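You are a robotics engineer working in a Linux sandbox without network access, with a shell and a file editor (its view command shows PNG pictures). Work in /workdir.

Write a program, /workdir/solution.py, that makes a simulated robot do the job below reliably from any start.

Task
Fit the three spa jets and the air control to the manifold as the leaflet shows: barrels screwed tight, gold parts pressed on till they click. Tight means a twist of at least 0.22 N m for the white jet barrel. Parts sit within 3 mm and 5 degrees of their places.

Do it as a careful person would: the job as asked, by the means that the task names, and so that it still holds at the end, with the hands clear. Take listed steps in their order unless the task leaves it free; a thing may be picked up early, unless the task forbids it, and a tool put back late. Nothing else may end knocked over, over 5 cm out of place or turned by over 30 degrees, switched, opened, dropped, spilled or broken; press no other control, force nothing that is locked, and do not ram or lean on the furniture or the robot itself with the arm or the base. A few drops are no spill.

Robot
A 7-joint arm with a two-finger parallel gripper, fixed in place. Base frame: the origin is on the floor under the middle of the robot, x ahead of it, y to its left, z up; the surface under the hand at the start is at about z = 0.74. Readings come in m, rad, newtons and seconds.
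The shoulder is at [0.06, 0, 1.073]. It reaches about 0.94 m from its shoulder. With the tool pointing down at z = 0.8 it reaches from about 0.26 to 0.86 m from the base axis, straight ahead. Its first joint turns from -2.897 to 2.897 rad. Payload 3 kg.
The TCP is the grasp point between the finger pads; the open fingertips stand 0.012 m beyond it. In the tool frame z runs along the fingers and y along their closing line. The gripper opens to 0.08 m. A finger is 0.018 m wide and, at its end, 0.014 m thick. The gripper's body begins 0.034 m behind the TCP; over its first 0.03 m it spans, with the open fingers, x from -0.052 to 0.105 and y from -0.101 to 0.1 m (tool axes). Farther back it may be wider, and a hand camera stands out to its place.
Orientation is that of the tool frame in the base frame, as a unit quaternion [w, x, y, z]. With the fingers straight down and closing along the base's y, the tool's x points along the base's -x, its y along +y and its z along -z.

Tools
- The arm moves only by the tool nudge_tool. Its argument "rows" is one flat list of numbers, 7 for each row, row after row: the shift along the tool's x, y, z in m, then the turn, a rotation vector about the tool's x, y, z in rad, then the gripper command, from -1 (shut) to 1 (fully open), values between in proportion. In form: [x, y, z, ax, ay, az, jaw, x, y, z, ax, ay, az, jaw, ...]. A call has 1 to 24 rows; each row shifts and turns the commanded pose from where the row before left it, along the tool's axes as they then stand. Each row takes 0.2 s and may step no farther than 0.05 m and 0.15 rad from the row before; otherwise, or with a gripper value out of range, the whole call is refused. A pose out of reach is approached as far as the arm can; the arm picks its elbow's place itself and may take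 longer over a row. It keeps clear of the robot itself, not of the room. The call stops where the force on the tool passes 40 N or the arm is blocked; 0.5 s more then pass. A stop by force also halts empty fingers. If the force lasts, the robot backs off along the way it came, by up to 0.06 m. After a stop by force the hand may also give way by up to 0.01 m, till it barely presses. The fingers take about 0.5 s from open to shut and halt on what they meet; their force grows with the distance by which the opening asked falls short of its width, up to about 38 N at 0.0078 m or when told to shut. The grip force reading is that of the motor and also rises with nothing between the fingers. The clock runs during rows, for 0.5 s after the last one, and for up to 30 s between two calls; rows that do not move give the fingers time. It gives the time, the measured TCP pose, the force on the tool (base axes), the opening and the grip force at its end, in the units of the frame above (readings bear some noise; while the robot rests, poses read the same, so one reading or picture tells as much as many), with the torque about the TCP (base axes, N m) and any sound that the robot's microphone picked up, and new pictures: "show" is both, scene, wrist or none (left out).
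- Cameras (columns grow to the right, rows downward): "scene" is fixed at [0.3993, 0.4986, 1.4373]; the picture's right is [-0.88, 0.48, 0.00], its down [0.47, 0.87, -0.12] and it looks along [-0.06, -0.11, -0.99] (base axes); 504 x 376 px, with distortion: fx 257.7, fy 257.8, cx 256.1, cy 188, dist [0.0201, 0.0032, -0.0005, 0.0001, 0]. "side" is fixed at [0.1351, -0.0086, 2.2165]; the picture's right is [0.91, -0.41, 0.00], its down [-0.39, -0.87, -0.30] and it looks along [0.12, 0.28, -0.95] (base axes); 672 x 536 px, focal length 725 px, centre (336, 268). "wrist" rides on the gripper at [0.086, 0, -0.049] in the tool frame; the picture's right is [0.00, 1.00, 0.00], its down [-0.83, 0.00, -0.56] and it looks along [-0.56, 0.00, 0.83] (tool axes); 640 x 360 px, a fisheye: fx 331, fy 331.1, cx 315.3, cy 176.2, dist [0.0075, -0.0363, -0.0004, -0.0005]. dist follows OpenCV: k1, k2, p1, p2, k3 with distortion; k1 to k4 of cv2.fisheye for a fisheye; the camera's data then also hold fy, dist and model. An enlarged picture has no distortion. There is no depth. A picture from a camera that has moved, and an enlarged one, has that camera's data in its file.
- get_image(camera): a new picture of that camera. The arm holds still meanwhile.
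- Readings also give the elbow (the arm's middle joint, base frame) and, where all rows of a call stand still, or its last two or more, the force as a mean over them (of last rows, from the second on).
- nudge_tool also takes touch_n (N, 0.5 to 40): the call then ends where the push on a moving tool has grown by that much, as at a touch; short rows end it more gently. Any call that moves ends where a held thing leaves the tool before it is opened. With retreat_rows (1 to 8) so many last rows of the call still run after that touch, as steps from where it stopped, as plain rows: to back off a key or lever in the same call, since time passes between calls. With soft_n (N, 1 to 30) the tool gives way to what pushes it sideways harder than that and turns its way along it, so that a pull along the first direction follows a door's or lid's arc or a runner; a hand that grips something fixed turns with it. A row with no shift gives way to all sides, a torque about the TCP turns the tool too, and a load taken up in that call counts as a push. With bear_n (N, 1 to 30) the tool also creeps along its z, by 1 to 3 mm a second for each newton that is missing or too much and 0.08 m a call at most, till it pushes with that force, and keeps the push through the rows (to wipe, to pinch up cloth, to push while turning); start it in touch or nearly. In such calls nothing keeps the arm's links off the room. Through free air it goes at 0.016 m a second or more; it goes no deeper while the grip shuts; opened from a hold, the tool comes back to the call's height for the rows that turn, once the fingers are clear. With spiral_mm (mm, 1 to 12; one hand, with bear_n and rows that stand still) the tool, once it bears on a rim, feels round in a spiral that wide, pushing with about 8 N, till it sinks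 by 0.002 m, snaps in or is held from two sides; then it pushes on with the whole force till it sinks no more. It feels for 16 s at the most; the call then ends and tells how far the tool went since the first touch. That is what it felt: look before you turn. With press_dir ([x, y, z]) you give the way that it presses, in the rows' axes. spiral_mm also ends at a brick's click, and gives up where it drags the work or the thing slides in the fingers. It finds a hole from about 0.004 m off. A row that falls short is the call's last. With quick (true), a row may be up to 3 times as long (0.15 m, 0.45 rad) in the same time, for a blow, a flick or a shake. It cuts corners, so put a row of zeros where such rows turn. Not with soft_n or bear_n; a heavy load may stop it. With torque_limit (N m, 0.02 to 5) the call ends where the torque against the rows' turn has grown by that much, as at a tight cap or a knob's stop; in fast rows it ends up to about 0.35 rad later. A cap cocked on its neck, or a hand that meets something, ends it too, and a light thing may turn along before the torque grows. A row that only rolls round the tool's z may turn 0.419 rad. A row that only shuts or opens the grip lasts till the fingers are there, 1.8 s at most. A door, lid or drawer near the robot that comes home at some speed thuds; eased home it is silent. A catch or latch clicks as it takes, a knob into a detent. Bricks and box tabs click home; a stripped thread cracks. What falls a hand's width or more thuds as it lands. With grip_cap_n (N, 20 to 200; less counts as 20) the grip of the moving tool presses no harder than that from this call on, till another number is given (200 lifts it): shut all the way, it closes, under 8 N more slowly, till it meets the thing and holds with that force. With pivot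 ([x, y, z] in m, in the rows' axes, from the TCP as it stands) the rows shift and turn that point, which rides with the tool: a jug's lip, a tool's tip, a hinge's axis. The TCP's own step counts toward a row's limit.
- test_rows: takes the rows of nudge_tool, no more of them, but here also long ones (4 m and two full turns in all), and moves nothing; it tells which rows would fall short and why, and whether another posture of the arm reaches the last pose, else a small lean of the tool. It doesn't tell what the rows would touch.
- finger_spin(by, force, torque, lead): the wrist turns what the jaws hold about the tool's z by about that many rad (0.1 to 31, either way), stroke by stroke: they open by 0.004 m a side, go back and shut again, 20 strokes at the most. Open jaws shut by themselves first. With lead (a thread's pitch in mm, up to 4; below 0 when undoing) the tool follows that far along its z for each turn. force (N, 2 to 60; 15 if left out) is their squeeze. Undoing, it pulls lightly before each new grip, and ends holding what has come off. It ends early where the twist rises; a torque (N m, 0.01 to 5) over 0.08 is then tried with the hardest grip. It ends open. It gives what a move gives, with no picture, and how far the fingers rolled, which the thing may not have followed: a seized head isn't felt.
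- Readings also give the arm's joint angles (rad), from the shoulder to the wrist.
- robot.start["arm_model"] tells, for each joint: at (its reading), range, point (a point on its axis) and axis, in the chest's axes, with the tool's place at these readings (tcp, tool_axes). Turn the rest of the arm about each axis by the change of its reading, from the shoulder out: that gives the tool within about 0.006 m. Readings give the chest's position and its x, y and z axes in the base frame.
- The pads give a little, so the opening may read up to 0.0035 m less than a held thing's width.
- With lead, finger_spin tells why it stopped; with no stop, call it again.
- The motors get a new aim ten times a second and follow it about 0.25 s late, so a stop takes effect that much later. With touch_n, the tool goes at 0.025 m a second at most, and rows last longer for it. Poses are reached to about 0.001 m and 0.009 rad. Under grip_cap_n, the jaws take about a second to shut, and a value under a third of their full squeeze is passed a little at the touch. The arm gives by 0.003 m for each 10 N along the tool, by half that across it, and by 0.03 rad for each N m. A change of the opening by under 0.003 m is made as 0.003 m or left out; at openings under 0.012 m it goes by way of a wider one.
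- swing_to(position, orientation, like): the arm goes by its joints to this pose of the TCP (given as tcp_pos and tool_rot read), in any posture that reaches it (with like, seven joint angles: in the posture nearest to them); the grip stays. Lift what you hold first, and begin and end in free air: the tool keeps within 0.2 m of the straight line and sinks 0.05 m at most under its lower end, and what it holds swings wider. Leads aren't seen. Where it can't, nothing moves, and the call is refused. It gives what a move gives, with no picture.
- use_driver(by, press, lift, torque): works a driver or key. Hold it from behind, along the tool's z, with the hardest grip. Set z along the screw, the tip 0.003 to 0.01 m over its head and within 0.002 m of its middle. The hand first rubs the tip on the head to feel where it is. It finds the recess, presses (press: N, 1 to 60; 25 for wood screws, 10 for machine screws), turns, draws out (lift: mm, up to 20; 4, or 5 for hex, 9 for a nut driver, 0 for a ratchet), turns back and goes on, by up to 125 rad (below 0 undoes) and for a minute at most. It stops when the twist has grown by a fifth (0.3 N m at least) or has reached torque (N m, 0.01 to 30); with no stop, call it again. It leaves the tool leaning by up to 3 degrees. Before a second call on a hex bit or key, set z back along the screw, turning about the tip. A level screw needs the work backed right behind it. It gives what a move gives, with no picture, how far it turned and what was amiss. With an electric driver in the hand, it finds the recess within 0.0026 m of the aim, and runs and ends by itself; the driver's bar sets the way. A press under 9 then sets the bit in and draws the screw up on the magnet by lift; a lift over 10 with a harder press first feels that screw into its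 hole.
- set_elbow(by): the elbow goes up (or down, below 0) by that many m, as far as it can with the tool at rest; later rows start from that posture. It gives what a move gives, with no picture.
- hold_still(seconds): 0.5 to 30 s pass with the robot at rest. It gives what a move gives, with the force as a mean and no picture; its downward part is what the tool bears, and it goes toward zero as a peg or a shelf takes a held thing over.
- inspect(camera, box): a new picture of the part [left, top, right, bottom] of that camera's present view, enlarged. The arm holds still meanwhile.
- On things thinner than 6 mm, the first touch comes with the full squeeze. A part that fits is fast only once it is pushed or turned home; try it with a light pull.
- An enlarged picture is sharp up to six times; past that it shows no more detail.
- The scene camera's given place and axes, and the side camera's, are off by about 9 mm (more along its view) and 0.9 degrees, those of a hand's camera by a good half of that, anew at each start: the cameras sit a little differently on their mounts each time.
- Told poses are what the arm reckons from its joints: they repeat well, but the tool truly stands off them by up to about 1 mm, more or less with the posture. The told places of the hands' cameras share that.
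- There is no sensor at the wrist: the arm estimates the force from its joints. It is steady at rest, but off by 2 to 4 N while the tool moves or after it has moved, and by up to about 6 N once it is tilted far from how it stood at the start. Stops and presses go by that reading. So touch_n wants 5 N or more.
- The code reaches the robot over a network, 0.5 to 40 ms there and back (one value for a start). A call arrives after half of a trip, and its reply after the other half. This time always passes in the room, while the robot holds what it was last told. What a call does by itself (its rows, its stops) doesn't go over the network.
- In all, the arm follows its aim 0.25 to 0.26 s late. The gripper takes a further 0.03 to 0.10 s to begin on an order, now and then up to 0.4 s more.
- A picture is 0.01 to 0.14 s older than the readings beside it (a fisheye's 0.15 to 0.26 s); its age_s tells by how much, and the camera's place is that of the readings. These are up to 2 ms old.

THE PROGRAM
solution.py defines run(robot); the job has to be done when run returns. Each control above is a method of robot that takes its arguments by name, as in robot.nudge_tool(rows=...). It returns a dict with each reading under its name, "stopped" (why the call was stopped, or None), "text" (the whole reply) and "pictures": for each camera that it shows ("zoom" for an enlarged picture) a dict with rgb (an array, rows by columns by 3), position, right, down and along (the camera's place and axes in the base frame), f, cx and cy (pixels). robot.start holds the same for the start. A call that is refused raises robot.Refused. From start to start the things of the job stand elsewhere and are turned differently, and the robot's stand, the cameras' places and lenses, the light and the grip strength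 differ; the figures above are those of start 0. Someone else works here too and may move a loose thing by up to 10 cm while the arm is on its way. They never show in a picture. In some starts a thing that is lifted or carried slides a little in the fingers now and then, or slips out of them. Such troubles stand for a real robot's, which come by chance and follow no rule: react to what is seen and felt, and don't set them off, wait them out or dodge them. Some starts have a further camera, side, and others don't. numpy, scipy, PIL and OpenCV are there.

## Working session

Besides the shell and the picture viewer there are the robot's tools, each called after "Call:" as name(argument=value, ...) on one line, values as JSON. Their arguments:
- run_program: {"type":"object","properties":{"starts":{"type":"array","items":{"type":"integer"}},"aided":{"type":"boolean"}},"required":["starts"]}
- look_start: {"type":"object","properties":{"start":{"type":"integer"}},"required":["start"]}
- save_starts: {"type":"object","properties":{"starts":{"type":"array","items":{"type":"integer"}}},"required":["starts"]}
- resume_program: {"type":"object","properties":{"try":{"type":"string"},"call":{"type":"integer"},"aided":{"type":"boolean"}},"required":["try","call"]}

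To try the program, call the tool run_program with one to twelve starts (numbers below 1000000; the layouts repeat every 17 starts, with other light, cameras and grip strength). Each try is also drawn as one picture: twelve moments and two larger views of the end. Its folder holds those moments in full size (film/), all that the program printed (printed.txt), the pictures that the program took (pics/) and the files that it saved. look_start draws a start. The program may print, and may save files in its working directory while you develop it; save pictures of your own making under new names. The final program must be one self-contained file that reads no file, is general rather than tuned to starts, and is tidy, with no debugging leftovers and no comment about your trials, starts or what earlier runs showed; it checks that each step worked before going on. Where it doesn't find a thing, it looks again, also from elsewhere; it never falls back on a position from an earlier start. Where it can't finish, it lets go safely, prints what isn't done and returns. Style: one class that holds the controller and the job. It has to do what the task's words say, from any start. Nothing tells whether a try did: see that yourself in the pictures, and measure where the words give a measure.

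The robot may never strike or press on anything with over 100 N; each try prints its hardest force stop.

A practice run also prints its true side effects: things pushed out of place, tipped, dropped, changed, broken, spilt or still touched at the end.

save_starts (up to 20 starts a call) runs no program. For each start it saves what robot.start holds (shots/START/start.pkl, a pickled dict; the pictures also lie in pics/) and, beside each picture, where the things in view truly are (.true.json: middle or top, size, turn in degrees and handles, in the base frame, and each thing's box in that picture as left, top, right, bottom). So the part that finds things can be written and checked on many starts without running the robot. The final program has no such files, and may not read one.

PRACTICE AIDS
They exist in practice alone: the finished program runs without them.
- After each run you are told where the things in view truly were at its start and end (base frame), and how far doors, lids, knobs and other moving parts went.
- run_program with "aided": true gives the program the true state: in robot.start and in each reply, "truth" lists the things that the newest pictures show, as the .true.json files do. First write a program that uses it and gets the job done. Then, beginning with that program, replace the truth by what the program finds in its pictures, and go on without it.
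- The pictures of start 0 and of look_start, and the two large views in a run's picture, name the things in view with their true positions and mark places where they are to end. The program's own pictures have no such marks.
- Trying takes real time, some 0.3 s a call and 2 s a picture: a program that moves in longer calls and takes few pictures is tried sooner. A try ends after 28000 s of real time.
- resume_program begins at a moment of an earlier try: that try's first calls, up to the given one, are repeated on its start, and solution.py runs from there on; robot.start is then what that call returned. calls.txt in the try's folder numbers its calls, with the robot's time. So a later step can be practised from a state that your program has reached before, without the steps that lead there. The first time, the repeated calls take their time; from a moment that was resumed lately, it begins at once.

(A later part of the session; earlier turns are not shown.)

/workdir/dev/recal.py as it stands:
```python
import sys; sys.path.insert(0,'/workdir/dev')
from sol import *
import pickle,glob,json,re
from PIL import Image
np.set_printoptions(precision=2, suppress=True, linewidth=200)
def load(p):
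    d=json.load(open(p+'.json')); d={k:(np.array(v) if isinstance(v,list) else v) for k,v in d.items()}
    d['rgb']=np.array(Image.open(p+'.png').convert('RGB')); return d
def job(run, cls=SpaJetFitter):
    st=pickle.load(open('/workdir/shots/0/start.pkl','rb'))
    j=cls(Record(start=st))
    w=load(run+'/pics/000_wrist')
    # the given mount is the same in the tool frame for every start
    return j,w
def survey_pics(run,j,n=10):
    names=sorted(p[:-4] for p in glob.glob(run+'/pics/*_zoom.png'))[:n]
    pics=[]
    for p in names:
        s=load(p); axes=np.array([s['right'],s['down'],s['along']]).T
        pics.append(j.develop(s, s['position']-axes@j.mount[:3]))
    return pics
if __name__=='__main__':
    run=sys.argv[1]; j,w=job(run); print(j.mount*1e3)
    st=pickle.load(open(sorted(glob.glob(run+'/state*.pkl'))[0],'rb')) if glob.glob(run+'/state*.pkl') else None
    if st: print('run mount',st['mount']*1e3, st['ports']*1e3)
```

View /tmp/s64.png

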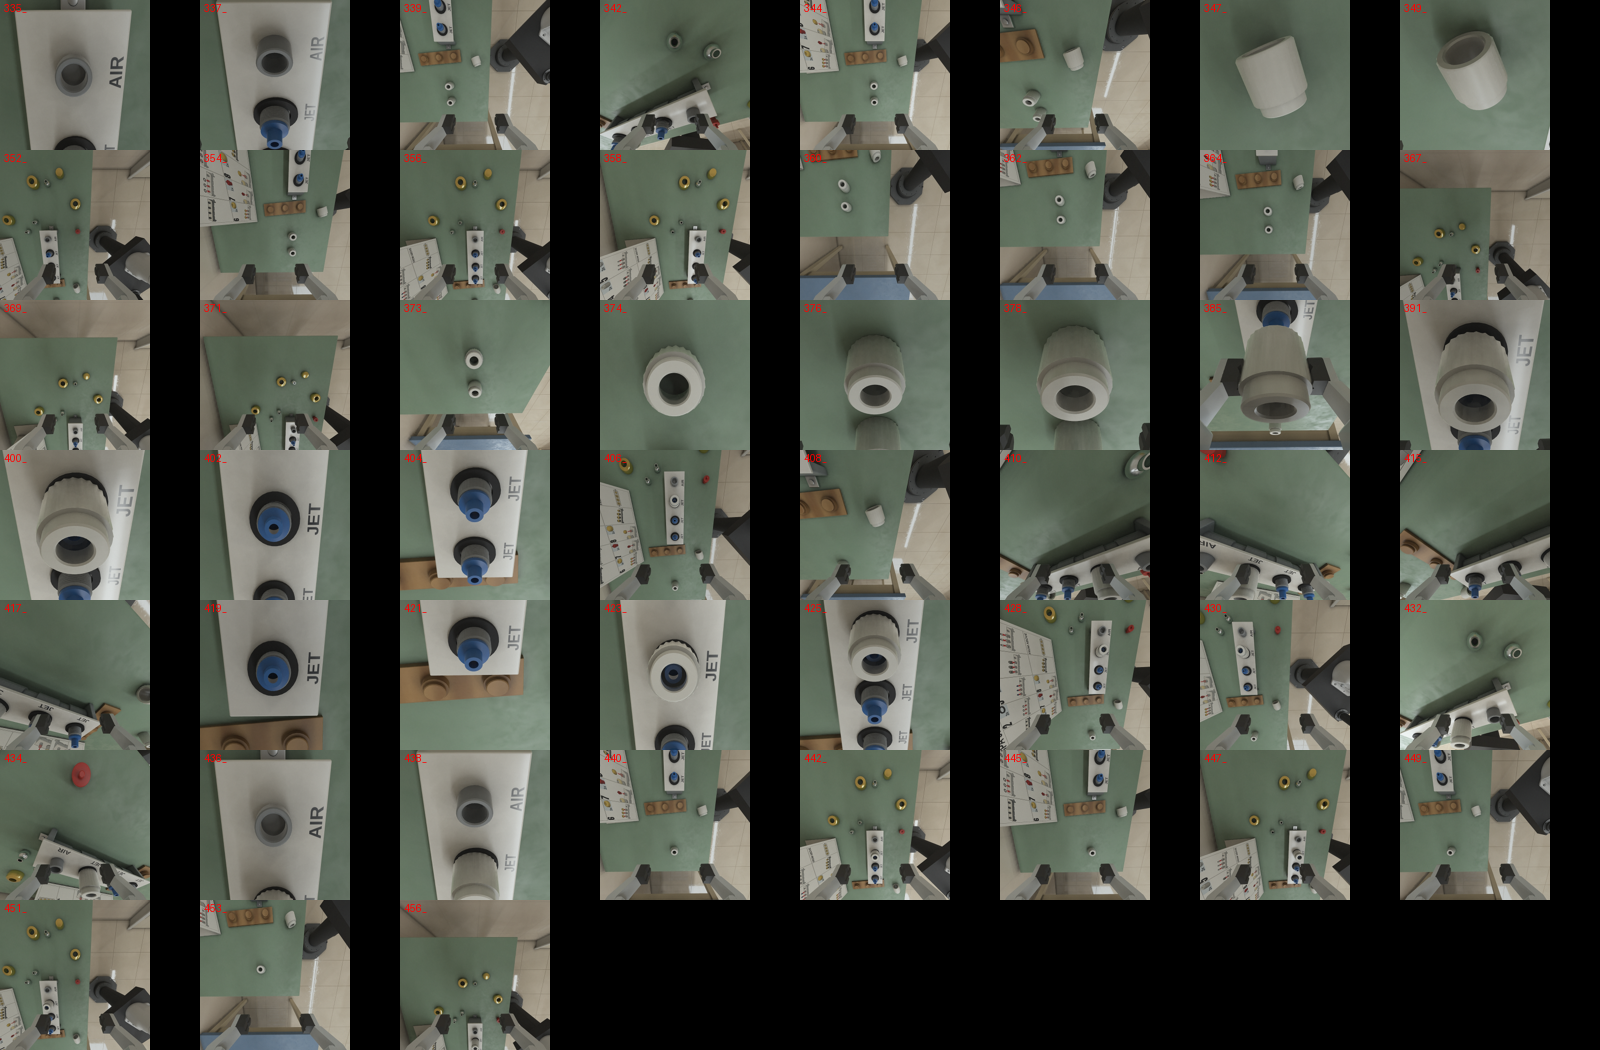

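```bash
cd /workdir && sed -n 1240,1570p solution.py
```

```text
    def on_peg(self, thing):
        return (thing.shape.kind == "gasket" and self.strip is not None and thing.axis[2] > 0.96
                and np.linalg.norm((self.pegs() - thing.foot) / [0.03, 0.03, 0.007], axis=1).min() < 1)

    def pegs(self):
        """Where the gaskets' feet lie on the strip."""
        middle, heading = self.strip
        return np.r_[middle[:2], self.table + PEG_HEIGHT] + np.outer((-1, 0, 1), PEG_PITCH * self.level(heading))

    @staticmethod
    def upright_pitch(axis):
        """The pitch that stands a held part upright, given its axis in the tool's frame."""
        return np.arctan2(axis[0], -axis[2])

    def floor_under(self, thing):
        """The height of the flat top that a thing lies on."""
        flats, centre = np.array(self.manifold_blocks() + self.strip_blocks()[:1]), self.middle(thing)
        under = (self.gaps(centre[None], flats)[0] < thing.shape.radius) & (flats[:, 6] < centre[2])
        return flats[under, 6].max(initial=self.table)

    def grasp_pose(self, thing, floor, yaw, pitch, hold):
        """The pose and the width at which the fingers take a thing: by its wall, squarely or anyhow."""
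        shape, (_, across, along) = thing.shape, self.orient(yaw, pitch).T
        if hold == "wall":
            inward = self.unit(across - thing.axis * (across @ thing.axis))
            tip, width = thing.foot - WALL_OFFSET * inward - 0.003 * UP, WALL_WIDTH
        elif hold == "anyhow":
            skin = self.skin(shape, thing.foot, thing.axis)
            reach = skin @ across
            contacts = np.array([skin[np.abs(reach - end) < MM].mean(0) for end in (reach.min(), reach.max())])
            tip, width = contacts.mean(0) + along * (np.ptp(contacts @ along) / 2 + 0.004), np.ptp(reach)
        elif thing.axis[2] > 0.9:
            lean = np.linalg.norm(np.cross(along, thing.axis))
            tip, width = thing.foot + thing.axis * (shape.grip - 0.012 + 0.009 * lean), shape.width
        else:
            depth = 0.008 if thing.axis[2] > -0.1 else 0.0045
            tip, width = thing.foot + thing.axis * shape.waist + depth * along, 2 * shape.radius
        return self.over(floor, np.r_[tip - 0.012 * along, yaw, pitch]), width

    def grasp_ways(self, thing, near):
        """The ways (yaw, pitch, hold) to take a thing: the proper ones, and those that only get it out of a corner."""
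        round_about, slanted = near + np.arange(-36, 37) * np.pi / 18, np.arange(-0.58, 1.0, 0.08)
        yaws, pitches = round_about, slanted
        if thing.axis[2] > 0.995:
            pitches = (0, 0.12, -0.12, 0.25, -0.25, 0.38, -0.38, 0.5, -0.5, 0.62, 0.74, 0.86)
        elif thing.axis[2] > -0.995:
            yaws = np.arctan2(thing.axis[1], thing.axis[0]) + np.arange(-2, 3) * np.pi
        proper = list(product(yaws, pitches, ["square"]))
        if thing.shape.kind == "gasket" and not self.on_peg(thing) and thing.axis[2] > 0.6:
            proper += product(round_about, [0.0], ["wall"])
        return proper, product(round_about, slanted[1::2], ["anyhow"])

    def grasp_options(self, thing, near, ways):
        """The grasps in these ways that the arm reaches, each with its cost."""
        top, floor = thing.foot[2] + self.underside(thing.shape, -thing.axis), self.floor_under(thing)
        for yaw, pitch, hold in ways:
            pose, width = self.grasp_pose(thing, floor, yaw, pitch, hold)
            rot = self.orient(yaw, pitch)
            back = max((top + 0.03 - pose[2]) / np.cos(pitch), 0.02 + 0.04 * abs(np.sin(pitch)))
            above = pose - np.r_[back * rot[:, 2], 0, 0]
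            if self.reachable(pose) and self.reachable(above):
                cost = 0.15 * abs(yaw - near) + 2 * abs(pitch)
                if hold == "anyhow":
                    cost += abs(np.sin(2 * np.arccos(np.clip(thing.axis @ rot[:, 1], -1, 1))))
                elif hold == "wall":
                    cost -= 3 + 4 * (thing.axis @ rot[:, 1] - np.hypot(*thing.axis[:2]))
                else:
                    needed = self.upright_pitch(thing.axis @ rot)
                    cost += 2.5 * min(abs(needed), 0.6) + 6 * abs(needed - np.clip(needed, *SETTING_PITCH))
                if not self.handy(pose):
                    cost += 1 + 4 * abs(np.sin(yaw - self.azimuth(pose)) * pitch)
                for play in (0.016, 0.008):
                    opening = min(width + play, 0.021 if hold == "wall" else 0.08)
                    yield cost + 0.3 * (play < 0.01), Record(pose=pose, above=above, width=width, hold=hold, opening=opening)

    def plan_grasp(self, thing, near, without=(), room=0.0025):
        """The best grasp with this much room round the hand, its yaw near the given one if nothing speaks against it."""
        blocks = self.obstacles(without=[thing, *without])
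        blocks[self.beneath(self.middle(thing), blocks), 6] -= 0.003
        columns = np.c_[blocks[:, :7], np.zeros(len(blocks))]

        def penalty(grasp):
            least = np.inf
            for pose, near_by in zip(np.linspace(grasp.pose, grasp.above, 4), (blocks, blocks, blocks, columns)):
                least = min(least, self.clearance(pose, grasp.opening, near_by))
                if least < room:
                    return np.inf
            return 100 * max(0.010 - least, 0) + 0.4 * self.screening(self.middle(thing), grasp.above, blocks)

        proper, makeshift = (self.grasp_options(thing, near, ways) for ways in self.grasp_ways(thing, near))
        return self.cheapest(proper, penalty) or self.cheapest(makeshift, penalty)

    def troubles(self, place, within):
        """How often a part was tried near this place in this step."""
        return sum(np.linalg.norm((snag - place)[:2]) < within for snag in self.snags)

    def pick(self, kind, port):
        """Takes a part of this kind so that it can be held upright over the port."""
        def reluctance(thing):
            return (np.linalg.norm((self.middle(thing) - self.focus)[:2]) + 0.5 * (thing.shape.kind != kind)
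                    + 0.3 * max(self.troubles(self.middle(thing), 0.02) - 1, 0))

        for _ in range(10):
            if len(self.snags) > 2 * ATTEMPTS:
                raise Unfinished(f"no {kind} could be taken")
            self.search(kind)
            thing, picture = self.examine(min(self.candidates(kind), key=reluctance))
            if thing is None or thing.shape.kind != kind:
                continue
            self.snags.append(self.middle(thing))
            grasp = self.plan_grasp(thing, self.pose[3])
            if grasp is None and self.make_room(thing):
                continue
            self.fetch(thing, picture, grasp or self.plan_grasp(thing, self.pose[3], room=-0.002))
            if self.fitting_yaw(port) is not None:
                return
            self.set_down()
        raise Setback(f"no {kind} could be taken upright")

    def make_room(self, thing):
        """Stands a part that keeps the hand from this one farther off; tells whether there was such a part."""
        others = [other for other in self.things if other is not thing]
        grasp = self.plan_grasp(thing, self.heading, others) or self.plan_grasp(thing, self.heading, others, -0.002)
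        for other in others if grasp else ():
            if min(self.clearance(pose, grasp.opening, np.array([self.block(other)]))
                   for pose in np.linspace(grasp.pose, grasp.above, 4)) < 0.0025:
                other, picture = self.examine(other)
                if other is not None:
                    self.fetch(other, picture, self.plan_grasp(other, self.pose[3]))
                    self.set_down(shunned=self.middle(thing))
                self.focus = self.middle(thing)
                return True
        return False

    def fetch(self, thing, picture, grasp):
        """Goes to just above a thing, makes sure of its place and takes it."""
        if grasp is None:
            raise Setback(f"the fingers have no room round the {thing.shape.kind}")
        self.opening = grasp.opening
        self.travel(grasp.above)
        close = self.shoot(self.middle(thing), 0.045)
        seen = self.find_again(thing, close)
        if seen.support > 0.35 and np.linalg.norm(seen.foot - thing.foot) < 0.004:
            thing.foot = self.refine([close, picture], thing.shape, seen.foot, thing.axis, STANDING, np.eye(3)).foot
        elif self.screening(self.middle(thing), self.pose, self.obstacles(without=[thing])) < 1:
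            raise Setback(f"the {thing.shape.kind} is no longer where it was")
        self.take(thing, grasp)

    def take(self, thing, grasp):
        """Goes down on a thing from just above it, shuts the fingers and frees it from where it lies."""
        shape, by_wall, anyhow = thing.shape, grasp.hold == "wall", grasp.hold == "anyhow"
        pose = self.grasp_pose(thing, self.floor_under(thing), *grasp.pose[3:], grasp.hold)[0]
        above = grasp.above + pose - grasp.pose
        self.move(above, pose, touch_n=12)
        short = np.linalg.norm(self.pose[:3] - pose[:3])
        if by_wall and thing.axis[2] > 0.995 and short < 0.002:
            pose[2] = self.feel_floor() + 0.5 * MM
        if not (short < 0.014 if anyhow else short < 0.002 and self.move(pose, speed=0.02)):
            self.move(above, speed=0.05)
            self.bumps.append(pose)
            raise Setback(f"the fingers met something on their way to the {shape.kind}")
        soft = shape.kind == "gasket" and grasp.width > GASKET_SQUASHED
        light = soft and not anyhow and self.on_peg(thing)
        makeshift = anyhow or by_wall and thing.axis[2] < 0.995
        if light:
            gripped = self.grip_lightly()
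        else:
            self.set_opening(SQUASH_GRIP if soft else WALL_GRIP if by_wall and thing.axis[2] > 0.95 else 0)
            least = (GASKET_SQUASHED if soft else grasp.width) - 0.005
            gripped = self.gripping() and (makeshift or least < self.width < grasp.width + 0.0015)
        if not gripped:
            self.set_opening(grasp.opening)
            self.move(above, speed=0.05)
            self.upset.add(shape.kind)
            raise Setback(f"the fingers missed the {shape.kind}")
        self.forget(thing)
        centred = [1, anyhow, 1]
        self.held = Record(shape=shape, axis=self.unit(thing.axis @ self.rot * centred),
                           foot=(thing.foot - self.pose[:3]) @ self.rot * centred + [0, WALL_OFFSET * by_wall, 0],
                           width=max(grasp.width, self.width), by_wall=by_wall, soft=soft,
                           awry=makeshift or soft and not light)
        if light:
            self.lift_off_peg(thing, pose)
        elif self.middle(thing)[2] < self.ports[0, 2]:
            self.ease_out()
        elif not self.move(self.raised(self.pose, 0.012), speed=0.02, touch_n=14) and self.pose[2] < pose[2] + 0.006:
            self.move(pose, speed=0.02)
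            self.release()
            self.phantoms.append(self.middle(thing))
            raise Setback(f"what looked like a loose {shape.kind} is fast")

    def feel_floor(self):
        """The TCP's height at which the fingertips touch what lies just under them."""
        self.move(self.raised(self.pose, -0.007), speed=0.012, touch_n=8)
        return self.pose[2]

    def ease_out(self):
        """Draws the held part sideways, if the plate's edge overhangs it."""
        shape, centre = self.held.shape, self.pose[:3] + self.rot @ self.middle(self.held)
        sides = np.array([self.level(self.heading), self.level(self.heading + np.pi / 2)])
        place = sides @ (centre - self.manifold_point(0))
        lean = np.linalg.norm((self.rot @ self.held.axis)[:2])
        lack = np.add(PLATE_HALF, shape.radius + lean * shape.height / 2 + 0.005) - np.abs(place)
        if lack.min() > 0:
            side, lifted = lack.argmin(), self.raised(self.pose, 0.004)
            self.move(lifted, lifted + np.r_[np.copysign(lack[side], place[side]) * sides[side], 0, 0], touch_n=12)

    def grip_lightly(self):
        """Finds an opening at which the pads just touch the gasket: in a firm grip it would squash and pinch its peg."""
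        opening = LIGHT_GRIP
        for attempt in range(10):
            self.set_opening(opening)
            if TOUCH_FORCE <= self.squeeze < 1.5 + 0.5 * attempt:
                return True
            opening += 0.1 * MM if self.squeeze >= TOUCH_FORCE else -0.15 * MM * (1 + attempt // 4)
            self.set_opening(opening + 0.0045)
        return False

    def lift_off_peg(self, thing, pose):
        """Lifts the lightly held gasket and makes sure that its peg is bare."""
        any(self.move(self.raised(pose, 0.025), speed=0.04) for _ in range(3))
        if self.find_again(thing, self.shoot(self.middle(thing), 0.045)).support > SURE:
            self.release()
            self.things.append(thing)
            raise Setback("the gasket stayed on its peg")

    def check_hold(self):
        """Looks at the part in the fingers and notes how it sits there now; tells whether it showed clearly."""
        held, shape = self.held, self.held.shape
        slack = BENT_IN_HAND if shape.kind == "gasket" else IN_HAND
        picture = self.shoot(self.pose[:3] + self.rot @ self.middle(held), 0.05)
        for turns, shifts in ((np.arange(-2, 3) * 0.12, [0]), (np.arange(-10, 11) * 0.15, (-0.006, 0, 0.006))):
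            guesses = []
            for turn, shift in product(turns, shifts):
                rot = self.rot @ Rotation.from_rotvec([0, turn, 0]).as_matrix()
                guesses.append((shape, self.pose[:3] + rot @ held.foot + shift * self.rot[:, 0], rot @ held.axis,
                                self.rot[:, 0]))
            seen = self.match([picture], guesses, 0.015, slack, self.rot, keep=2 * len(shifts))
            if seen.support > SEATED:
                held.foot, held.axis = (seen.foot - self.pose[:3]) @ self.rot, seen.axis @ self.rot
                return True
        self.upset.add(shape.kind)
        return False

    def release(self):
        """Opens the fingers just enough and backs out along them; a finger inside a gasket must come out bare."""
        held, self.held = self.held, None
        self.set_opening(held.width + 0.009)
        self.move(self.pose - np.r_[self.rot[:, 2] * np.clip(held.shape.height, 0.008, 0.03), 0, 0], speed=0.06)
        if held.by_wall:
            self.set_opening(WALL_GRIP)
            if self.gripping():
                self.held = held
                raise Setback("the gasket clung to a finger")

    def standing_pose(self, spot, yaw, pitch):
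        """The pose that rests the held part on the table with its middle over a spot."""
        rot, held = self.orient(yaw, pitch), self.held
        height = self.table + self.underside(held.shape, rot @ held.axis) - (rot @ held.foot)[2]
        return self.over(self.table, np.r_[spot[:2] - (rot @ self.middle(held))[:2], height, yaw, pitch])

    def setting_pitch(self):
        """The pitch at which the held part is best set down, and whether it will then stand."""
        held = self.held
        needed = self.upright_pitch(held.axis) if abs(held.axis[1]) < 0.5 else 0.0
        steepest = np.clip(needed, SETTING_PITCH[0] - 0.15, SETTING_PITCH[1] + 0.15)

        def body_clear(pitch):
            pose = self.standing_pose(self.pose, 0, pitch)
            return pose[2] + (self.body @ self.orient(0, pitch)[2]).min() > self.table + 0.006

        pitch = next(filter(body_clear, np.linspace(steepest, 0, 60)), 0.0)
        stands = np.arccos((self.orient(0, pitch) @ held.axis)[2]) < held.shape.tipping + 0.1
        return pitch if stands or held.axis[2] > 0.7 else 0.0, stands

    def free_place(self, shunned):
        """A free, handy spot of the table, with a yaw and pitch; a part that will lie is turned for the next grasp."""
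        held, blocks = self.held, self.obstacles()
        pitch, stands = self.setting_pitch()
        spots = self.ground(self.manifold_point(0), 0.6, 0.03, self.table).reshape(-1, 3)
        if shunned is not None:
            spots = spots[np.linalg.norm(spots - shunned, axis=1) > 0.24]
        options = []
        for spot, free in zip(spots, self.gaps(spots, blocks).min(1) - held.shape.radius):
            if free > 0.035 and self.inside_table(spot) > 0.07 and 0.36 < np.hypot(*(spot - SHOULDER)[:2]) < 0.74:
                cost = (4 * np.linalg.norm((spot - self.pose[:3])[:2]) + 20 * max(0.06 - free, 0)
                        + 0.5 * max(self.troubles(spot, 0.06) - 2, 0))
                options += [(cost + 0.25 * abs(turn), (spot, self.pose[3] + turn, pitch))
                            for turn in np.arange(-12, 13) * np.pi / 6]

        def hindrance(*poses):
            clear = all(map(self.handy, poses)) and all(
                self.clearance(pose, held.width + 0.012, blocks) > 0.015 for pose in poses)
            return 0 if clear else np.inf

        def next_grasp(spot, yaw, pitch):
            top = self.orient(yaw, pitch) @ held.axis
            yaw = self.wrap(np.arctan2(-top[1], -top[0]), self.azimuth(spot) + 0.8)
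            return np.r_[spot + 0.02 * UP, yaw, SETTING_PITCH[0]]

        place = None
        if not stands:
            place = self.cheapest(options, lambda place: hindrance(next_grasp(*place), self.standing_pose(*place)))
        place = place or self.cheapest(options, lambda place: hindrance(self.standing_pose(*place)))
        if place is None:
            raise Setback(f"there is no free spot for the {held.shape.kind}")
        return place

    def set_down(self, shunned=None):
        """Stands the held part on the table, well away from a shunned place, to be taken anew."""
        held, known = self.held, False
        for _ in range(2):
            place, before = self.free_place(shunned), held.axis
            self.travel(self.raised(self.standing_pose(*place), 0.025))
            known = not held.awry and self.check_hold()
            if before @ held.axis > 0.99:
                break
        pose = self.standing_pose(*place)
        if known:
            self.move(self.raised(pose, 0.005), speed=0.06)
        self.move(pose if held.awry else self.raised(pose, -MM), speed=0.012, touch_n=8)
        thing = Record(shape=held.shape, foot=self.pose[:3] + self.rot @ held.foot, axis=self.rot @ held.axis, sure=False)
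        self.release()
        self.things.append(thing)
        self.focus = self.middle(thing)

    # ---------------------------------------------------------------- fitting

    def stack(self, port):
        """The port and what is fitted to it, as (shape, the foot's height over the plate)."""
```

```bash
cd /workdir && cat dev/recal2.py; cat runs/061_start64/pics/347_zoom.json; sed -n 1,133p solution.py
```

```text
exec(open('/workdir/dev/recal.py').read().split("if __name__")[0])
run=sys.argv[1]
j,w=job(run); print('given',j.mount*1e3)
pics=survey_pics(run,j)
print([p.rgb.shape for p in pics])
print(j.spot_manifold(pics[0]), j.ports*1e3)
ok=j.calibrate([pics[0]]+pics[3:]); print(ok, j.mount*1e3, j.ports*1e3)
ims=[]
for p in [pics[0]]+pics[3:]:
    im=p.rgb.astype('u1')[...,::-1].copy()
    for port in j.ports:
        if j.in_view(p,port+0.02*UP,40):
            f=j.refine([p],j.shapes['port'],port,UP,UPRIGHT,np.eye(3)); print('  ',(f.foot-port)[:2]*1e3, round(f.support,2),end='')
            for u,v in j.edges(p,j.shapes['port'],port,UP)[1][::2]: cv2.circle(im,(int(round(u)),int(round(v))),1,(255,0,255),-1)
    print()
    ims.append(cv2.resize(im,(480,480)))
cv2.imwrite('/tmp/cal.png',np.vstack([np.hstack(ims[:4]),np.hstack(ims[4:8])]))
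{"position": [0.2355, 0.3908, 0.961], "right": [-0.7056, -0.7086, 0.0022], "down": [-0.5856, 0.5849, 0.5612], "along": [-0.3989, 0.3947, -0.8277], "f": 1048.7, "cx": 330.6, "cy": 744.8, "age_s": 0.176}"""Fits three spa jets and the air control to the manifold, guided by the wrist camera.

A pose is the array [x, y, z, yaw, pitch] of the TCP. At pitch 0 the fingers point down and the
wrist camera looks toward the yaw; a positive pitch raises the camera's side of the hand.
"""
from contextlib import suppress
from functools import partial
from itertools import product
from types import SimpleNamespace as Record

import cv2
import numpy as np
from scipy.optimize import least_squares
from scipy.spatial.transform import Rotation

MM = 0.001
UP = np.array([0.0, 0.0, 1.0])

# Half sections in mm, as (radius, height over the foot, 1 where the edge shows as a crease).
SECTIONS = {
    "port": [(10.5, 0, 0), (15.05, 0, 1), (15.05, 18.6, 0), (14.1, 20.1, 1), (11.5, 20.1, 1),
             (10.5, 19.1, 1)],
    "gasket": [(15.5, 0, 0), (23, 0, 0), (23, 4, 1), (15.5, 4, 1)],
    "nozzle": [(4, 0, 1), (9.3, 0, 1), (10, 0.7, 0), (10, 11.7, 0), (13.5, 11.7, 0),
               (13.5, 14.7, 1), (7.5, 16.2, 0), (7.25, 28.8, 1), (4, 28.8, 1)],
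    "barrel": [(15.5, 0, 1), (22.5, 0, 1), (22.5, 33.5, 0), (22.1, 35.4, 1), (19.1, 35.4, 0),
               (19.1, 44.6, 0), (18.1, 45.7, 1), (11.5, 45.7, 0), (10.5, 44.6, 1),
               (10.5, 33.7, 0), (15.5, 33.7, 0)],
    "spout": [(5.45, 0, 1), (8.8, 0, 1), (10, 1.2, 0), (10, 7, 0), (13.1, 8.1, 0), (14, 14.6, 0),
              (12.6, 19, 0), (7.5, 25.1, 0), (7.5, 33.1, 1), (5.45, 33.1, 1)],
    "ring": [(20.5, 0, 1), (28.6, 0, 1), (28.6, 13, 0), (26.1, 21.6, 1), (13.2, 25.4, 1),
             (13.3, 22.2, 0), (19.5, 10, 0)],
    "spool": [(0, 0, 0), (9.3, 0, 1), (10, 0.8, 0), (10, 15.5, 0), (14, 15.5, 0), (14, 27.2, 1),
              (4, 27.2, 0), (4, 39, 0), (3, 40, 1), (0, 40, 0)],
    "cap": [(4.5, 0, 1), (18, 0, 1), (20.1, 2.5, 0), (20.1, 14.5, 0), (17.1, 22, 1), (0, 23, 0),
            (0, 13, 0), (4.5, 13, 0)],
}
# Per part: its colour, then in mm: the width gripped, the TCP's height over the foot in that
# grip, the height of the widest place, and the foot's height over the plate when it is home.
PARTS = {
    "gasket": ("black", 46, 3, 2, 0),
    "nozzle": ("blue", 15, 29.5, 13, 8.2),
    "barrel": ("pale", 45, 28, 22, 4),
    "spout": ("pale", 15, 37.5, 14.6, 42),
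    "ring": ("gold", 57, 14.5, 7, 40),
    "spool": ("red", 28, 29.5, 21, 4.6),
    "cap": ("gold", 40, 15, 8, 32),
}
JETS, AIR = (1, 2, 3), 0
STEPS = [(kind, port) for kind in ("gasket", "nozzle", "barrel", "spout", "ring") for port in JETS]
STEPS += [("spool", AIR), ("cap", AIR)]

TABLE_GUESS = 0.74
PLATE_HEIGHT, PLATE_HALF, PORT_PITCH = 0.062, (0.168, 0.046), 0.082
# The manifold's plate, pipe, tabs and legs: (way along, half length, half width, top, bottom).
MANIFOLD = [(0, *PLATE_HALF, PLATE_HEIGHT, 0.057), (0, 0.15, 0.018, 0.057, 0.008), (0, 0.198, 0.014, 0.008, 0),
            (-0.157, 0.008, 0.039, 0.057, 0), (0.157, 0.008, 0.039, 0.057, 0)]
STRIP_HEIGHT, PEG_HEIGHT, PEG_PITCH = 0.008, 0.018, 0.08
LEAFLET_HALF, LEAFLET_DEPTH, LEAFLET_HEIGHT, LEAFLET_LEAN = 0.213, 0.195, 0.29, 0.577
THREAD_PITCH, THREAD_TRAVEL, TIGHT = 2.0, 0.006, 0.32
# The opening at which the pads about touch a gasket from outside, and the least grip force that tells a touch.
LIGHT_GRIP, TOUCH_FORCE = 0.0457, 0.3
# A gasket's width when squashed from outside, and the opening that squashes it.
GASKET_SQUASHED, SQUASH_GRIP = 0.022, 0.0125
# Its wall's width between flat pads, the opening that holds it lightly, and that grip's way off its middle.
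WALL_WIDTH, WALL_GRIP, WALL_OFFSET = 0.0104, 0.006, 0.0178
# The share of a part's edges that must show: upright on the table, in any attitude, and in the fingers or on a port.
SURE, STUDIED, SEATED = 0.55, 0.5, 0.62
ATTEMPTS = 12
# How freely a part may shift (m) along and turn (rad) about three axes to meet a picture's edges.
UPRIGHT = (0.01, 0.01, 1e-5, 1e-5, 1e-5, 1e-5)
STANDING = (0.01, 0.01, 0.001, 1e-5, 1e-5, 1e-5)
LOOSE = (0.01, 0.01, 0.005, 0.2, 0.2, 0.2)
IN_HAND = (0.002, 0.0005, 0.004, 0.01, 0.1, 1e-5)
BENT_IN_HAND = (0.002, 0.001, 0.004, 0.08, 0.1, 1e-5)
ON_PORT = (0.0007, 0.0007, 0.01, 0.03, 0.03, 1e-5)
FITTING_LEAN, SETTING_PITCH = 0.42, (-0.5, 0.88)

# The hand in tool axes, as boxes (x0, x1, y0, y1, z0, z1) in mm; a finger's y is from its pad.
FINGER = [(-9, 9, 0, 14, -2, 12), (-10, 10, 0, 20, -12, -2), (-11, 11, 0, 26, -34, -12)]
BODY = [(-21, 21, -101, 101, -45, -34), (-30, 30, -101, 101, -100, -45),
        (-52, -30, -32, 32, -81, -45), (30, 73, -14, 14, -83, -58), (73, 108, -14, 14, -83, -50),
        (-48, 48, -48, 48, -230, -100)]
SHOULDER = np.array([0.06, 0.0, 1.073])
UPPER_ARM, FOREARM, FOREARM_KINK = 0.3266, 0.3928, 0.2116
# Limits for the wrist's way from the shoulder, the last joint's angle and the TCP's way from the base axis.
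ARM_SPAN, ROLL_RANGE, NEAREST = (0.23, 0.712), (-3.4, 1.8), 0.29
VIEW_LIMIT = 0.3
# The log of the brightness, against the white plate's, under which a thing counts as black.
BLACK = -0.75


class Setback(Exception):
    """An attempt went wrong in a way that a new attempt may mend."""


class Unfinished(Exception):
    """The job can't go on."""


class SpaJetFitter:
    """The controller and the job."""

    def __init__(self, robot):
        self.robot = robot
        self.heard = ""
        self.take_reading(robot.start)
        self.aim = self.pose[:3], self.rot
        self.opening = 0.08
        self.held = None
        wrist = robot.start["pictures"]["wrist"]
        axes = np.array([wrist["right"], wrist["down"], wrist["along"]]).T
        self.lens = Record(axes=self.rot.T @ axes, f=wrist["f"], size=wrist["rgb"].shape[1::-1],
                           centre=np.array([wrist["cx"], wrist["cy"]]))
        self.mount = np.r_[(wrist["position"] - self.pose[:3]) @ axes, 0, 0, 0]
        self.finger, self.body = self.box_points(FINGER), self.box_points(BODY)
        self.ball = self.unit(np.array(list(product((-1.0, 0, 1), (-1, 0, 1), (-1, 0)))))
        self.shapes = {kind: self.make_shape(kind) for kind in SECTIONS}
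        self.table = TABLE_GUESS
        self.heading = 0.0
        self.ports = self.leaflet = self.strip = self.table_edge = None
        self.table_hue = self.white_hue = None
        self.things, self.fitted = [], []
        self.astray = None  # where a part was last felt before it went its own way
        self.focus = None  # round where the next part is looked for
        self.looks = None  # the looks still to be taken in the search for a part
        self.phantoms = []  # the places where a close look showed no part
        self.snags = []  # the places of parts that gave trouble in this step
        self.bumps = []  # the poses that the arm couldn't get to in this step
        self.upset = set()  # the kinds of which a part may not be upright

    # ---------------------------------------------------------------- geometry
```

```bash
cd /workdir && sed -n 165,222p solution.py; sed -n 515,765p solution.py
```

```text
            cloud = np.array(list(product(*ticks)))
            clouds.append(cloud[((cloud == low) | (cloud == high)).any(1)])
        return np.vstack(clouds) * MM

    def frame(self, axis):
        """Three rows of a frame whose last row is this axis."""
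        side = self.unit(np.cross(np.eye(3)[np.abs(axis).argmin()], axis))
        return np.array([side, np.cross(axis, side), axis])

    @staticmethod
    def raster(layers):
        """A map, in cells of 0.1 mm, of the inside of sections given as (kind, lift in m)."""
        solid = np.zeros((850, 400), np.uint8)
        for kind, lift in layers:
            section = np.array(SECTIONS[kind])[:, :2] + [0, 5 + lift / MM]
            cv2.fillPoly(solid, [np.round(section * 10).astype(np.int32)], 1)
        solid[[0, -1]] = 0
        return cv2.erode(solid, np.ones((5, 5), np.uint8))

    @staticmethod
    def within(solid, points):
        """Which points, given from the foot of an upright section, lie inside its map."""
        row, column = points[..., 2] * 1e4 + 50.5, np.hypot(points[..., 0], points[..., 1]) * 1e4 + 0.5
        return solid[np.clip(row.astype(int), 0, len(solid) - 1), np.minimum(column.astype(int), 399)] > 0

    def make_shape(self, kind):
        section = np.array(SECTIONS[kind], float)
        shape = Record(kind=kind, section=section[:, :2] * MM, crease=section[:, 2] > 0,
                       solid=self.raster([(kind, 0)]))
        shape.radius, shape.height = shape.section.max(0)
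        shape.tipping = np.arctan2(shape.section[shape.section[:, 1] == 0, 0].max(), 0.48 * shape.height)
        if kind in PARTS:
            shape.colour = PARTS[kind][0]
            shape.width, shape.grip, shape.waist, shape.seat = np.array(PARTS[kind][1:]) * MM
        return shape

    @staticmethod
    def underside(shape, axis):
        """How far a part with this axis reaches below the middle of its foot."""
        radius, height = shape.section.T
        return np.max(radius * np.hypot(*axis[:2]) - height * axis[2])

    def skin(self, shape, foot, axis):
        """Points on a part, in circles through the corners of its section."""
        turn = np.linspace(0, 2 * np.pi, 24, endpoint=False)
        circles = [np.c_[r * np.cos(turn), r * np.sin(turn), np.full(24, z)] for r, z in shape.section]
        return foot + np.vstack(circles) @ self.frame(axis)

    def rest_tilts(self, shape):
        """The tilts at which a part can lie still on a level surface."""
        both = np.vstack([shape.section, shape.section * [-1, 1]]).astype(np.float32)
        hull = cv2.convexHull(both)[:, 0]
        sides = np.roll(hull, -1, 0) - hull
        middle = np.array([0, 0.48 * shape.height])
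        share = ((middle - hull) * sides).sum(1) / (sides ** 2).sum(1)
        tilts = np.abs(np.arctan2(sides[:, 1], sides[:, 0]))
        long = np.linalg.norm(sides, axis=1) > 3.5 * MM
        return np.unique(np.round(tilts[long & (np.abs(share - 0.5) < 1.0)], 3))

    # ---------------------------------------------------------------- pictures

    def camera(self, picture, mount=None):
        """The place and axes of the camera that took the picture."""
        if picture.tcp is None:
            return picture.eye, picture.axes
        mount = self.mount if mount is None else mount
        return (picture.tcp + picture.axes @ mount[:3],
                picture.axes @ Rotation.from_rotvec(mount[3:]).as_matrix())

    def project(self, picture, points, mount=None):
        eye, axes = self.camera(picture, mount)
        rays = (points - eye) @ axes
        return picture.centre + picture.f * rays[..., :2] / np.maximum(rays[..., 2:], 1e-3)

    def scale(self, picture, point):
        """Pixels per metre at this point."""
        eye, axes = self.camera(picture)
        return picture.f / ((point - eye) @ axes[:, 2])

    def in_view(self, picture, points, border=2):
        """Which points lie in the picture and clear of the fingers."""
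        pixels = self.project(picture, points)
        inside = ((pixels > border) & (pixels < np.array(picture.rgb.shape[1::-1]) - border)).all(-1)
        return inside & ((picture.tcp is None) | (pixels[..., 1] < picture.centre[1] + VIEW_LIMIT * picture.f))

    @staticmethod
    def sample(image, pixels):
        pixels = pixels.astype(np.float32)
        return cv2.remap(image, pixels[..., 0], pixels[..., 1], cv2.INTER_LINEAR,
                         borderMode=cv2.BORDER_REPLICATE)

    @staticmethod
    def develop(shot, tcp=None):
        """A picture with its camera, its hues and its edge strengths by direction."""
        rgb = shot["rgb"].astype(np.float32)
        soft = cv2.GaussianBlur(np.sqrt(rgb + 8), (0, 0), 1.0)
        grain = max(0.06, 2 * np.median(np.linalg.norm(np.gradient(soft, axis=1), axis=2)))
        dy, dx = np.gradient(cv2.resize(soft, None, fx=0.5, fy=0.5, interpolation=cv2.INTER_AREA), axis=(0, 1))
        full = np.sqrt((dx ** 2 + dy ** 2).sum(2)) + 1e-6
        ridges = [np.minimum(full / (4 * grain), 1)
                  * (np.linalg.norm(dx * np.cos(a) + dy * np.sin(a), axis=2) / full) ** 8
                  for a in np.arange(8) * np.pi / 8]
        red, green, blue = np.log(soft ** 2).transpose(2, 0, 1)
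        axes = Rotation.from_matrix(np.array([shot["right"], shot["down"], shot["along"]]).T)
        return Record(rgb=rgb, soft=soft, grain=grain, ridges=np.array(ridges, np.float32),
                      hues=np.dstack([red - green, blue - green, green]), tcp=tcp,
                      eye=np.array(shot["position"]), axes=axes.as_matrix(), f=shot["f"],
                      centre=np.array([shot["cx"], shot["cy"]]))

    def shoot(self, point=None, half_size=None):
        """An enlarged wrist picture of what lies round a point, or of the whole view."""
        pixel, half = self.lens.centre - [0, 33], 240
        if point is not None:
            ray = self.unit((point - self.pose[:3]) @ self.rot @ self.lens.axes - self.mount[:3])
            pixel = self.lens.centre + self.lens.f * np.arccos(ray[2]) * self.unit(ray[:2])
            distance = np.linalg.norm((point - self.pose[:3]) @ self.rot @ self.lens.axes - self.mount[:3])
            half = self.lens.f * np.arctan2(half_size, distance)
        pixel = np.clip(pixel, 8, np.array(self.lens.size) - 8)
        half = np.minimum(half, np.minimum(pixel, self.lens.size - pixel))
        reply = self.robot.inspect(camera="wrist", box=[int(v) for v in (*pixel - half, *pixel + half)])
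        return self.develop(reply["pictures"]["zoom"], self.pose[:3].copy())

    def view_pose(self, point, yaw, pitch, rise, distance):
        """The pose from which the point shows so far above the camera's axis, at this distance."""
        axes = self.orient(yaw, pitch) @ self.lens.axes
        eye = point - distance * (axes @ [0, -np.sin(rise), np.cos(rise)])
        return np.r_[eye - axes @ self.mount[:3], yaw, pitch]

    def eye(self, pose):
        return pose[:3] + self.orient(*pose[3:]) @ self.lens.axes @ self.mount[:3]

    def screening(self, point, pose, blocks):
        """How much the blocks crowd the camera's sight of a point from this pose: 0 if not, 1 and more if they hide it."""
        blocks = blocks[~self.beneath(point, blocks)]
        line = point + np.linspace(0, 1, 70)[:, None] * (self.eye(pose) - point)
        level = (line[:, 2:] < blocks[:, 6]) & (line[:, 2:] > blocks[:, 7])
        room = np.where(level, self.gaps(line, blocks), 1).min(initial=0.02)
        return 1 - room / 0.02 + 3 * (room <= 0)

    @staticmethod
    def cheapest(options, penalty):
        """Of options (cost, choice), the choice whose cost and penalty add up to the least."""
        best, least = None, np.inf
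        for cost, choice in sorted(options, key=lambda option: option[0]):
            if cost >= least:
                break
            total = cost + penalty(choice)
            if total < least:
                best, least = choice, total
        return best

    def go_look(self, point, yaw, pitch=0.0, distance=0.2, like=UP, unlike=None):
        """Moves to a clear view of the point, with the hand turned and the camera placed about as asked."""
        options = []
        for turn, tilt, rise, more in product(np.arange(-6, 7) * np.pi / 6, (pitch, 0, 0.3, 0.6, -0.3),
                                              (0.38, 0.2, 0.0, -0.12), (0, 0.05)):
            pose = self.view_pose(point, yaw + turn, tilt, rise, distance + more)
            if self.handy(pose):
                sight = self.unit(self.eye(pose) - point)
                cost = np.arccos(sight @ like) + 0.6 * abs(turn) + 1.5 * abs(tilt - pitch) + 2 * more
                if unlike is None or sight @ unlike < np.cos(0.45):
                    options.append((cost, pose))
        blocks = self.obstacles()

        def penalty(pose):
            roomy = self.clearance(pose, self.opening, blocks) > 0.025
            return 0.8 * self.screening(point, pose, blocks) if roomy else np.inf

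        pose = self.cheapest(options, penalty)
        if pose is None:
            raise Setback("there is no view of the place")
        self.travel(pose)

    # ---------------------------------------------------------------- matching shapes to edges

    def outline(self, shape, eye):
        """Points and tangents of the edges that show to an eye given in the part's own frame."""
        r, z = shape.section.T
        dr, dz = (np.roll(shape.section, -1, 0) - shape.section).T
        away, bearing = np.hypot(*eye[:2]) + 1e-6, np.arctan2(eye[1], eye[0])
        turn = np.linspace(0, 2 * np.pi, 90, endpoint=False)
        facing = dz[:, None] * (away * np.cos(turn - bearing) - r[:, None]) > (dr * (eye[2] - z))[:, None]
        before = np.roll(facing, 1, 0)
        i, j = np.nonzero(np.where(shape.crease[:, None], facing | before, facing != before) & (r[:, None] > 0))
        c, s = np.cos(turn[j]), np.sin(turn[j])
        points, tangents = [np.c_[r[i] * c, r[i] * s, z[i]]], [np.c_[-s, c, 0 * c]]
        for i in np.nonzero(dz > 0.5 * MM)[0]:
            grazing = (r[i] + dr[i] / dz[i] * (eye[2] - z[i])) / away
            if abs(grazing) < 1:
                count = int(np.hypot(dr[i], dz[i]) / MM) + 1
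                share = (np.arange(count)[:, None] + 0.5) / count
                for sign in (-1, 1):
                    outward = self.level(bearing + sign * np.arccos(grazing))
                    side = dr[i] * outward + dz[i] * UP
                    points.append(r[i] * outward + z[i] * UP + share * side)
                    tangents.append(np.tile(self.unit(side), (count, 1)))
        points, tangents = np.vstack(points), np.vstack(tangents)
        march = points[:, None] + self.unit(eye - points)[:, None] * np.arange(0.5, 60, 0.6)[:, None] * MM
        shown = ~self.within(shape.solid, march).any(1)
        return points[shown], tangents[shown]

    def edges(self, picture, shape, foot, axis):
        """A part's expected edges: their offsets from its foot, their pixels and their normals."""
        frame = self.frame(axis)
        points, tangents = self.outline(shape, frame @ (self.camera(picture)[0] - foot))
        points, tangents = points @ frame, tangents @ frame
        pixels = self.project(picture, foot + points)
        along = self.unit(self.project(picture, foot + points + 1e-4 * tangents) - pixels)
        return points, pixels, along[:, ::-1] * [1, -1]

    def snap(self, picture, pixels, normals, reach):
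        """The way along each normal to the nearest clear edge, and how much to trust it."""
        steps = np.arange(-reach - 1.5, reach + 1.6, 0.5)
        strip = self.sample(picture.soft, pixels[:, None] + normals[:, None] * steps[:, None])
        slope = np.linalg.norm(strip[:, 2:] - strip[:, :-2], axis=-1)
        left, mid, right, steps = slope[:, :-2], slope[:, 1:-1], slope[:, 2:], steps[2:-2]
        peaks = np.where((mid >= left) & (mid > right), np.sqrt(mid) * np.exp(-(steps / reach) ** 2), 0)
        best = np.arange(len(pixels)), peaks.argmax(1)
        left, mid, right = left[best], mid[best], right[best]
        way = steps[best[1]] + 0.25 * np.clip((left - right) / np.minimum(left - 2 * mid + right, -1e-9), -2, 2)
        usable = (peaks[best] > 0) & (pixels.min(1) > 3) & (pixels.max(1) < len(picture.soft) - 4)
        return way, np.clip(mid / picture.grain - 1, 0, 1) * usable

    @staticmethod
    def best_shift(picture, pixels, normals, reach):
        """The shift in pixels that lays these edges best onto the picture's, and its score."""
        reach, size = int(reach / 2) + 1, picture.ridges.shape[1]
        ridges = np.pad(picture.ridges, ((0, 0), (2 * reach,) * 2, (2 * reach,) * 2))
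        bins = np.round(np.arctan2(normals[:, 1], normals[:, 0]) / np.pi * 8).astype(int) % 8
        total = np.zeros((2 * reach + 1,) * 2, np.float32)
        for (u, v), direction in zip(np.round((pixels - 0.5) / 2).astype(int) + reach, bins):
            if min(u, v) >= 0 and max(u, v) < size + 2 * reach:
                total += ridges[direction, v:v + 2 * reach + 1, u:u + 2 * reach + 1]
        row, column = np.unravel_index(total.argmax(), total.shape)
        return 2.0 * (np.array([column, row]) - reach), total.max() / len(pixels)

    def unhidden(self, picture, points):
        """Which points the manifold and its fitted parts don't hide from the camera."""
        toward = self.unit(self.camera(picture)[0] - points)
        march = points[:, None] + toward[:, None] * np.arange(2, 70, 2.5)[:, None] * MM
        return ~self.in_manifold(march.reshape(-1, 3)).reshape(len(points), -1).any(1)

    def can_rest(self, thing):
        """Whether a loose part could lie as it seems to: neither sunk into something nor afloat."""
        skin, centre = self.skin(thing.shape, thing.foot, thing.axis), self.middle(thing)
        lowest, plate = skin[:, 2].min(), self.ports[0, 2]
        perched = self.beneath(centre, np.array(self.stack_blocks())).any()
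        borne = perched or -0.004 < lowest - self.table < 0.03 or abs(lowest - plate) < 0.005
        return borne and self.in_manifold(skin).mean() < 0.1

    def refine(self, pictures, shape, foot, axis, slack, basis):
        """Moves a part onto the pictures' edges; slack is its play along and about the basis."""
        pivot = foot + axis * shape.height / 2
        spread = np.r_[slack, np.full(2 * len(pictures) - 2, 0.5 * MM)]
        scales = [self.scale(picture, pivot) for picture in pictures]

        def state(x):
            x = x * spread
            drifts = np.r_[0, 0, x[6:]].reshape(-1, 2) * np.array(scales)[:, None]
            return Rotation.from_rotvec(basis @ x[3:6]).as_matrix(), pivot + basis @ x[:3], drifts

        def misses(x):
            turn, centre, drifts = state(x)
            return np.concatenate([
                ((self.project(picture, centre + points @ turn.T) + drift - goals) * normals).sum(1)
                / max(1.0, 0.3 * MM * scale)
                for picture, scale, drift, (points, goals, normals) in zip(pictures, scales, drifts, links)])

        x = np.zeros(len(spread))
        for reach in (1.4, 0.8, 0.5):
            turn, centre, drifts = state(x)
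            now = centre + turn @ (foot - pivot)
            links, trust, shown = [], [], []
            for picture, scale, drift in zip(pictures, scales, drifts):
                points, pixels, normals = self.edges(picture, shape, now, turn @ axis)
                way, weight = self.snap(picture, pixels + drift, normals, max(2.0, reach * MM * scale))
                links.append(((points + now - centre) @ turn, pixels + drift + normals * way[:, None], normals))
                trust.append(weight)
                shown.append(self.unhidden(picture, now + points) if slack == LOOSE else np.ones(len(points)))
            shown = np.concatenate(shown)
            trust = np.concatenate(trust) * shown
            x = least_squares(lambda x: np.r_[x, 0.5 * trust * np.arcsinh(2 * misses(x))], x, max_nfev=6).x
        turn, centre, _ = state(x)
        thing = Record(shape=shape, foot=centre + turn @ (foot - pivot), axis=turn @ axis,
                       support=np.mean(trust * (np.abs(misses(x)) < 1)) / max(shown.mean(), 0.75))
        thing.support *= slack != LOOSE or self.can_rest(thing)
        return thing

    def match(self, pictures, guesses, search, slack, basis=np.eye(3), keep=1):
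        """The best supported part among guesses (shape, foot, axis, normal of its plane of drift)."""
        ranked = []
        for shape, foot, axis, normal in guesses:
            centre = foot + axis * shape.height / 2
            planes, offsets, total = [0.01 * normal], [0.0], 0.0
            for picture in pictures:
                eye, axes = self.camera(picture)
                _, pixels, normals = self.edges(picture, shape, foot, axis)
                shift, score = self.best_shift(picture, pixels, normals, search * self.scale(picture, centre))
                ray = axes @ np.r_[(self.project(picture, centre) + shift - picture.centre) / picture.f, 1]
                across = self.frame(self.unit(ray))[:2]
                planes, offsets, total = planes + list(across), offsets + list(across @ (eye - centre)), total + score
            moved = np.linalg.lstsq(planes, offsets, rcond=None)[0]
            ranked.append((total - 30 * np.linalg.norm(planes @ moved - offsets), shape, foot + moved, axis))
        ranked.sort(key=lambda entry: -entry[0])
        fits = [self.refine(pictures, *entry[1:], slack, basis) for entry in ranked[:keep]]
        return max(fits, key=lambda fit: fit.support)

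    # ---------------------------------------------------------------- finding things
```

```bash
cd /workdir && cat dev/recal.py; python3 dev/recal2.py runs/061_start64; python3 dev/recal2.py runs/061_start67
```

```text
import sys; sys.path.insert(0,'/workdir/dev')
from sol import *
import pickle,glob,json,re
from PIL import Image
np.set_printoptions(precision=2, suppress=True, linewidth=200)
def load(p):
    d=json.load(open(p+'.json')); d={k:(np.array(v) if isinstance(v,list) else v) for k,v in d.items()}
    d['rgb']=np.array(Image.open(p+'.png').convert('RGB')); return d
def job(run, cls=SpaJetFitter):
    st=pickle.load(open('/workdir/shots/0/start.pkl','rb'))
    j=cls(Record(start=st))
    w=load(run+'/pics/000_wrist')
    # the given mount is the same in the tool frame for every start
    return j,w
def survey_pics(run,j,n=10):
    names=sorted(p[:-4] for p in glob.glob(run+'/pics/*_zoom.png'))[:n]
    pics=[]
    for p in names:
        s=load(p); axes=np.array([s['right'],s['down'],s['along']]).T
        pics.append(j.develop(s, s['position']-axes@j.mount[:3]))
    return pics
if __name__=='__main__':
    run=sys.argv[1]; j,w=job(run); print(j.mount*1e3)
    st=pickle.load(open(sorted(glob.glob(run+'/state*.pkl'))[0],'rb')) if glob.glob(run+'/state*.pkl') else None
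    if st: print('run mount',st['mount']*1e3, st['ports']*1e3)
given [ -0.5  -45.01 -88.27   0.     0.     0.  ]
[(640, 640, 3), (640, 640, 3), (640, 640, 3), (640, 640, 3), (640, 640, 3), (640, 640, 3), (640, 640, 3), (640, 640, 3), (640, 640, 3), (640, 640, 3)]
0.9728346 [[581.44 267.52 802.  ]
 [524.48 326.51 802.  ]
 [467.52 385.49 802.  ]
 [410.56 444.48 802.  ]]
True [ -0.38 -46.79 -87.49   5.41   2.93   7.02] [[577.98 262.8  802.54]
 [520.19 320.82 802.54]
 [461.77 378.97 802.54]
 [403.67 436.91 802.54]]
   [ 0.08 -0.06] 0.73   [-0.44 -0.07] 0.7   [-0.32 -0.05] 0.77   [0.24 0.03] 0.89
   [-0.11  0.04] 0.85
   [-0.21 -0.07] 0.93
   [ 0.13 -0.06] 0.93
   [ 0.04 -0.14] 0.92
   [0.02 0.31] 0.94   [-0.06  0.57] 0.97   [-0.51  1.11] 0.92
   [-0.01  0.04] 0.92
   [-0.04 -0.03] 0.82   [-0.06 -0.02] 0.87
given [ -0.5  -45.01 -88.27   0.     0.     0.  ]
[(640, 640, 3), (640, 640, 3), (640, 640, 3), (640, 640, 3), (640, 640, 3), (640, 640, 3), (640, 640, 3), (640, 640, 3), (640, 640, 3), (640, 640, 3)]
1.1094849 [[451.41 333.7  802.  ]
 [390.47 388.57 802.  ]
 [329.53 443.43 802.  ]
 [268.59 498.3  802.  ]]
True [  0.36 -45.04 -75.07   0.5   -4.83  -3.9 ] [[438.22 333.74 801.  ]
 [380.31 391.64 801.  ]
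 [322.26 449.9  801.  ]
 [264.5  507.97 801.  ]]
   [ 0.38 -0.04] 0.69   [0.14 0.35] 0.72   [0.24 0.4 ] 0.71   [0.37 0.4 ] 0.78
   [-0.16  0.23] 0.83
   [-0.12 -0.02] 0.93
   [-0.01 -0.1 ] 0.94
   [ 0.24 -0.14] 0.94
   [-0.23  0.12] 0.92   [-0.56  0.39] 0.96   [-1.23  0.93] 0.95
   [-0.    0.03] 0.91
   [ 0.02 -0.05] 0.81
```

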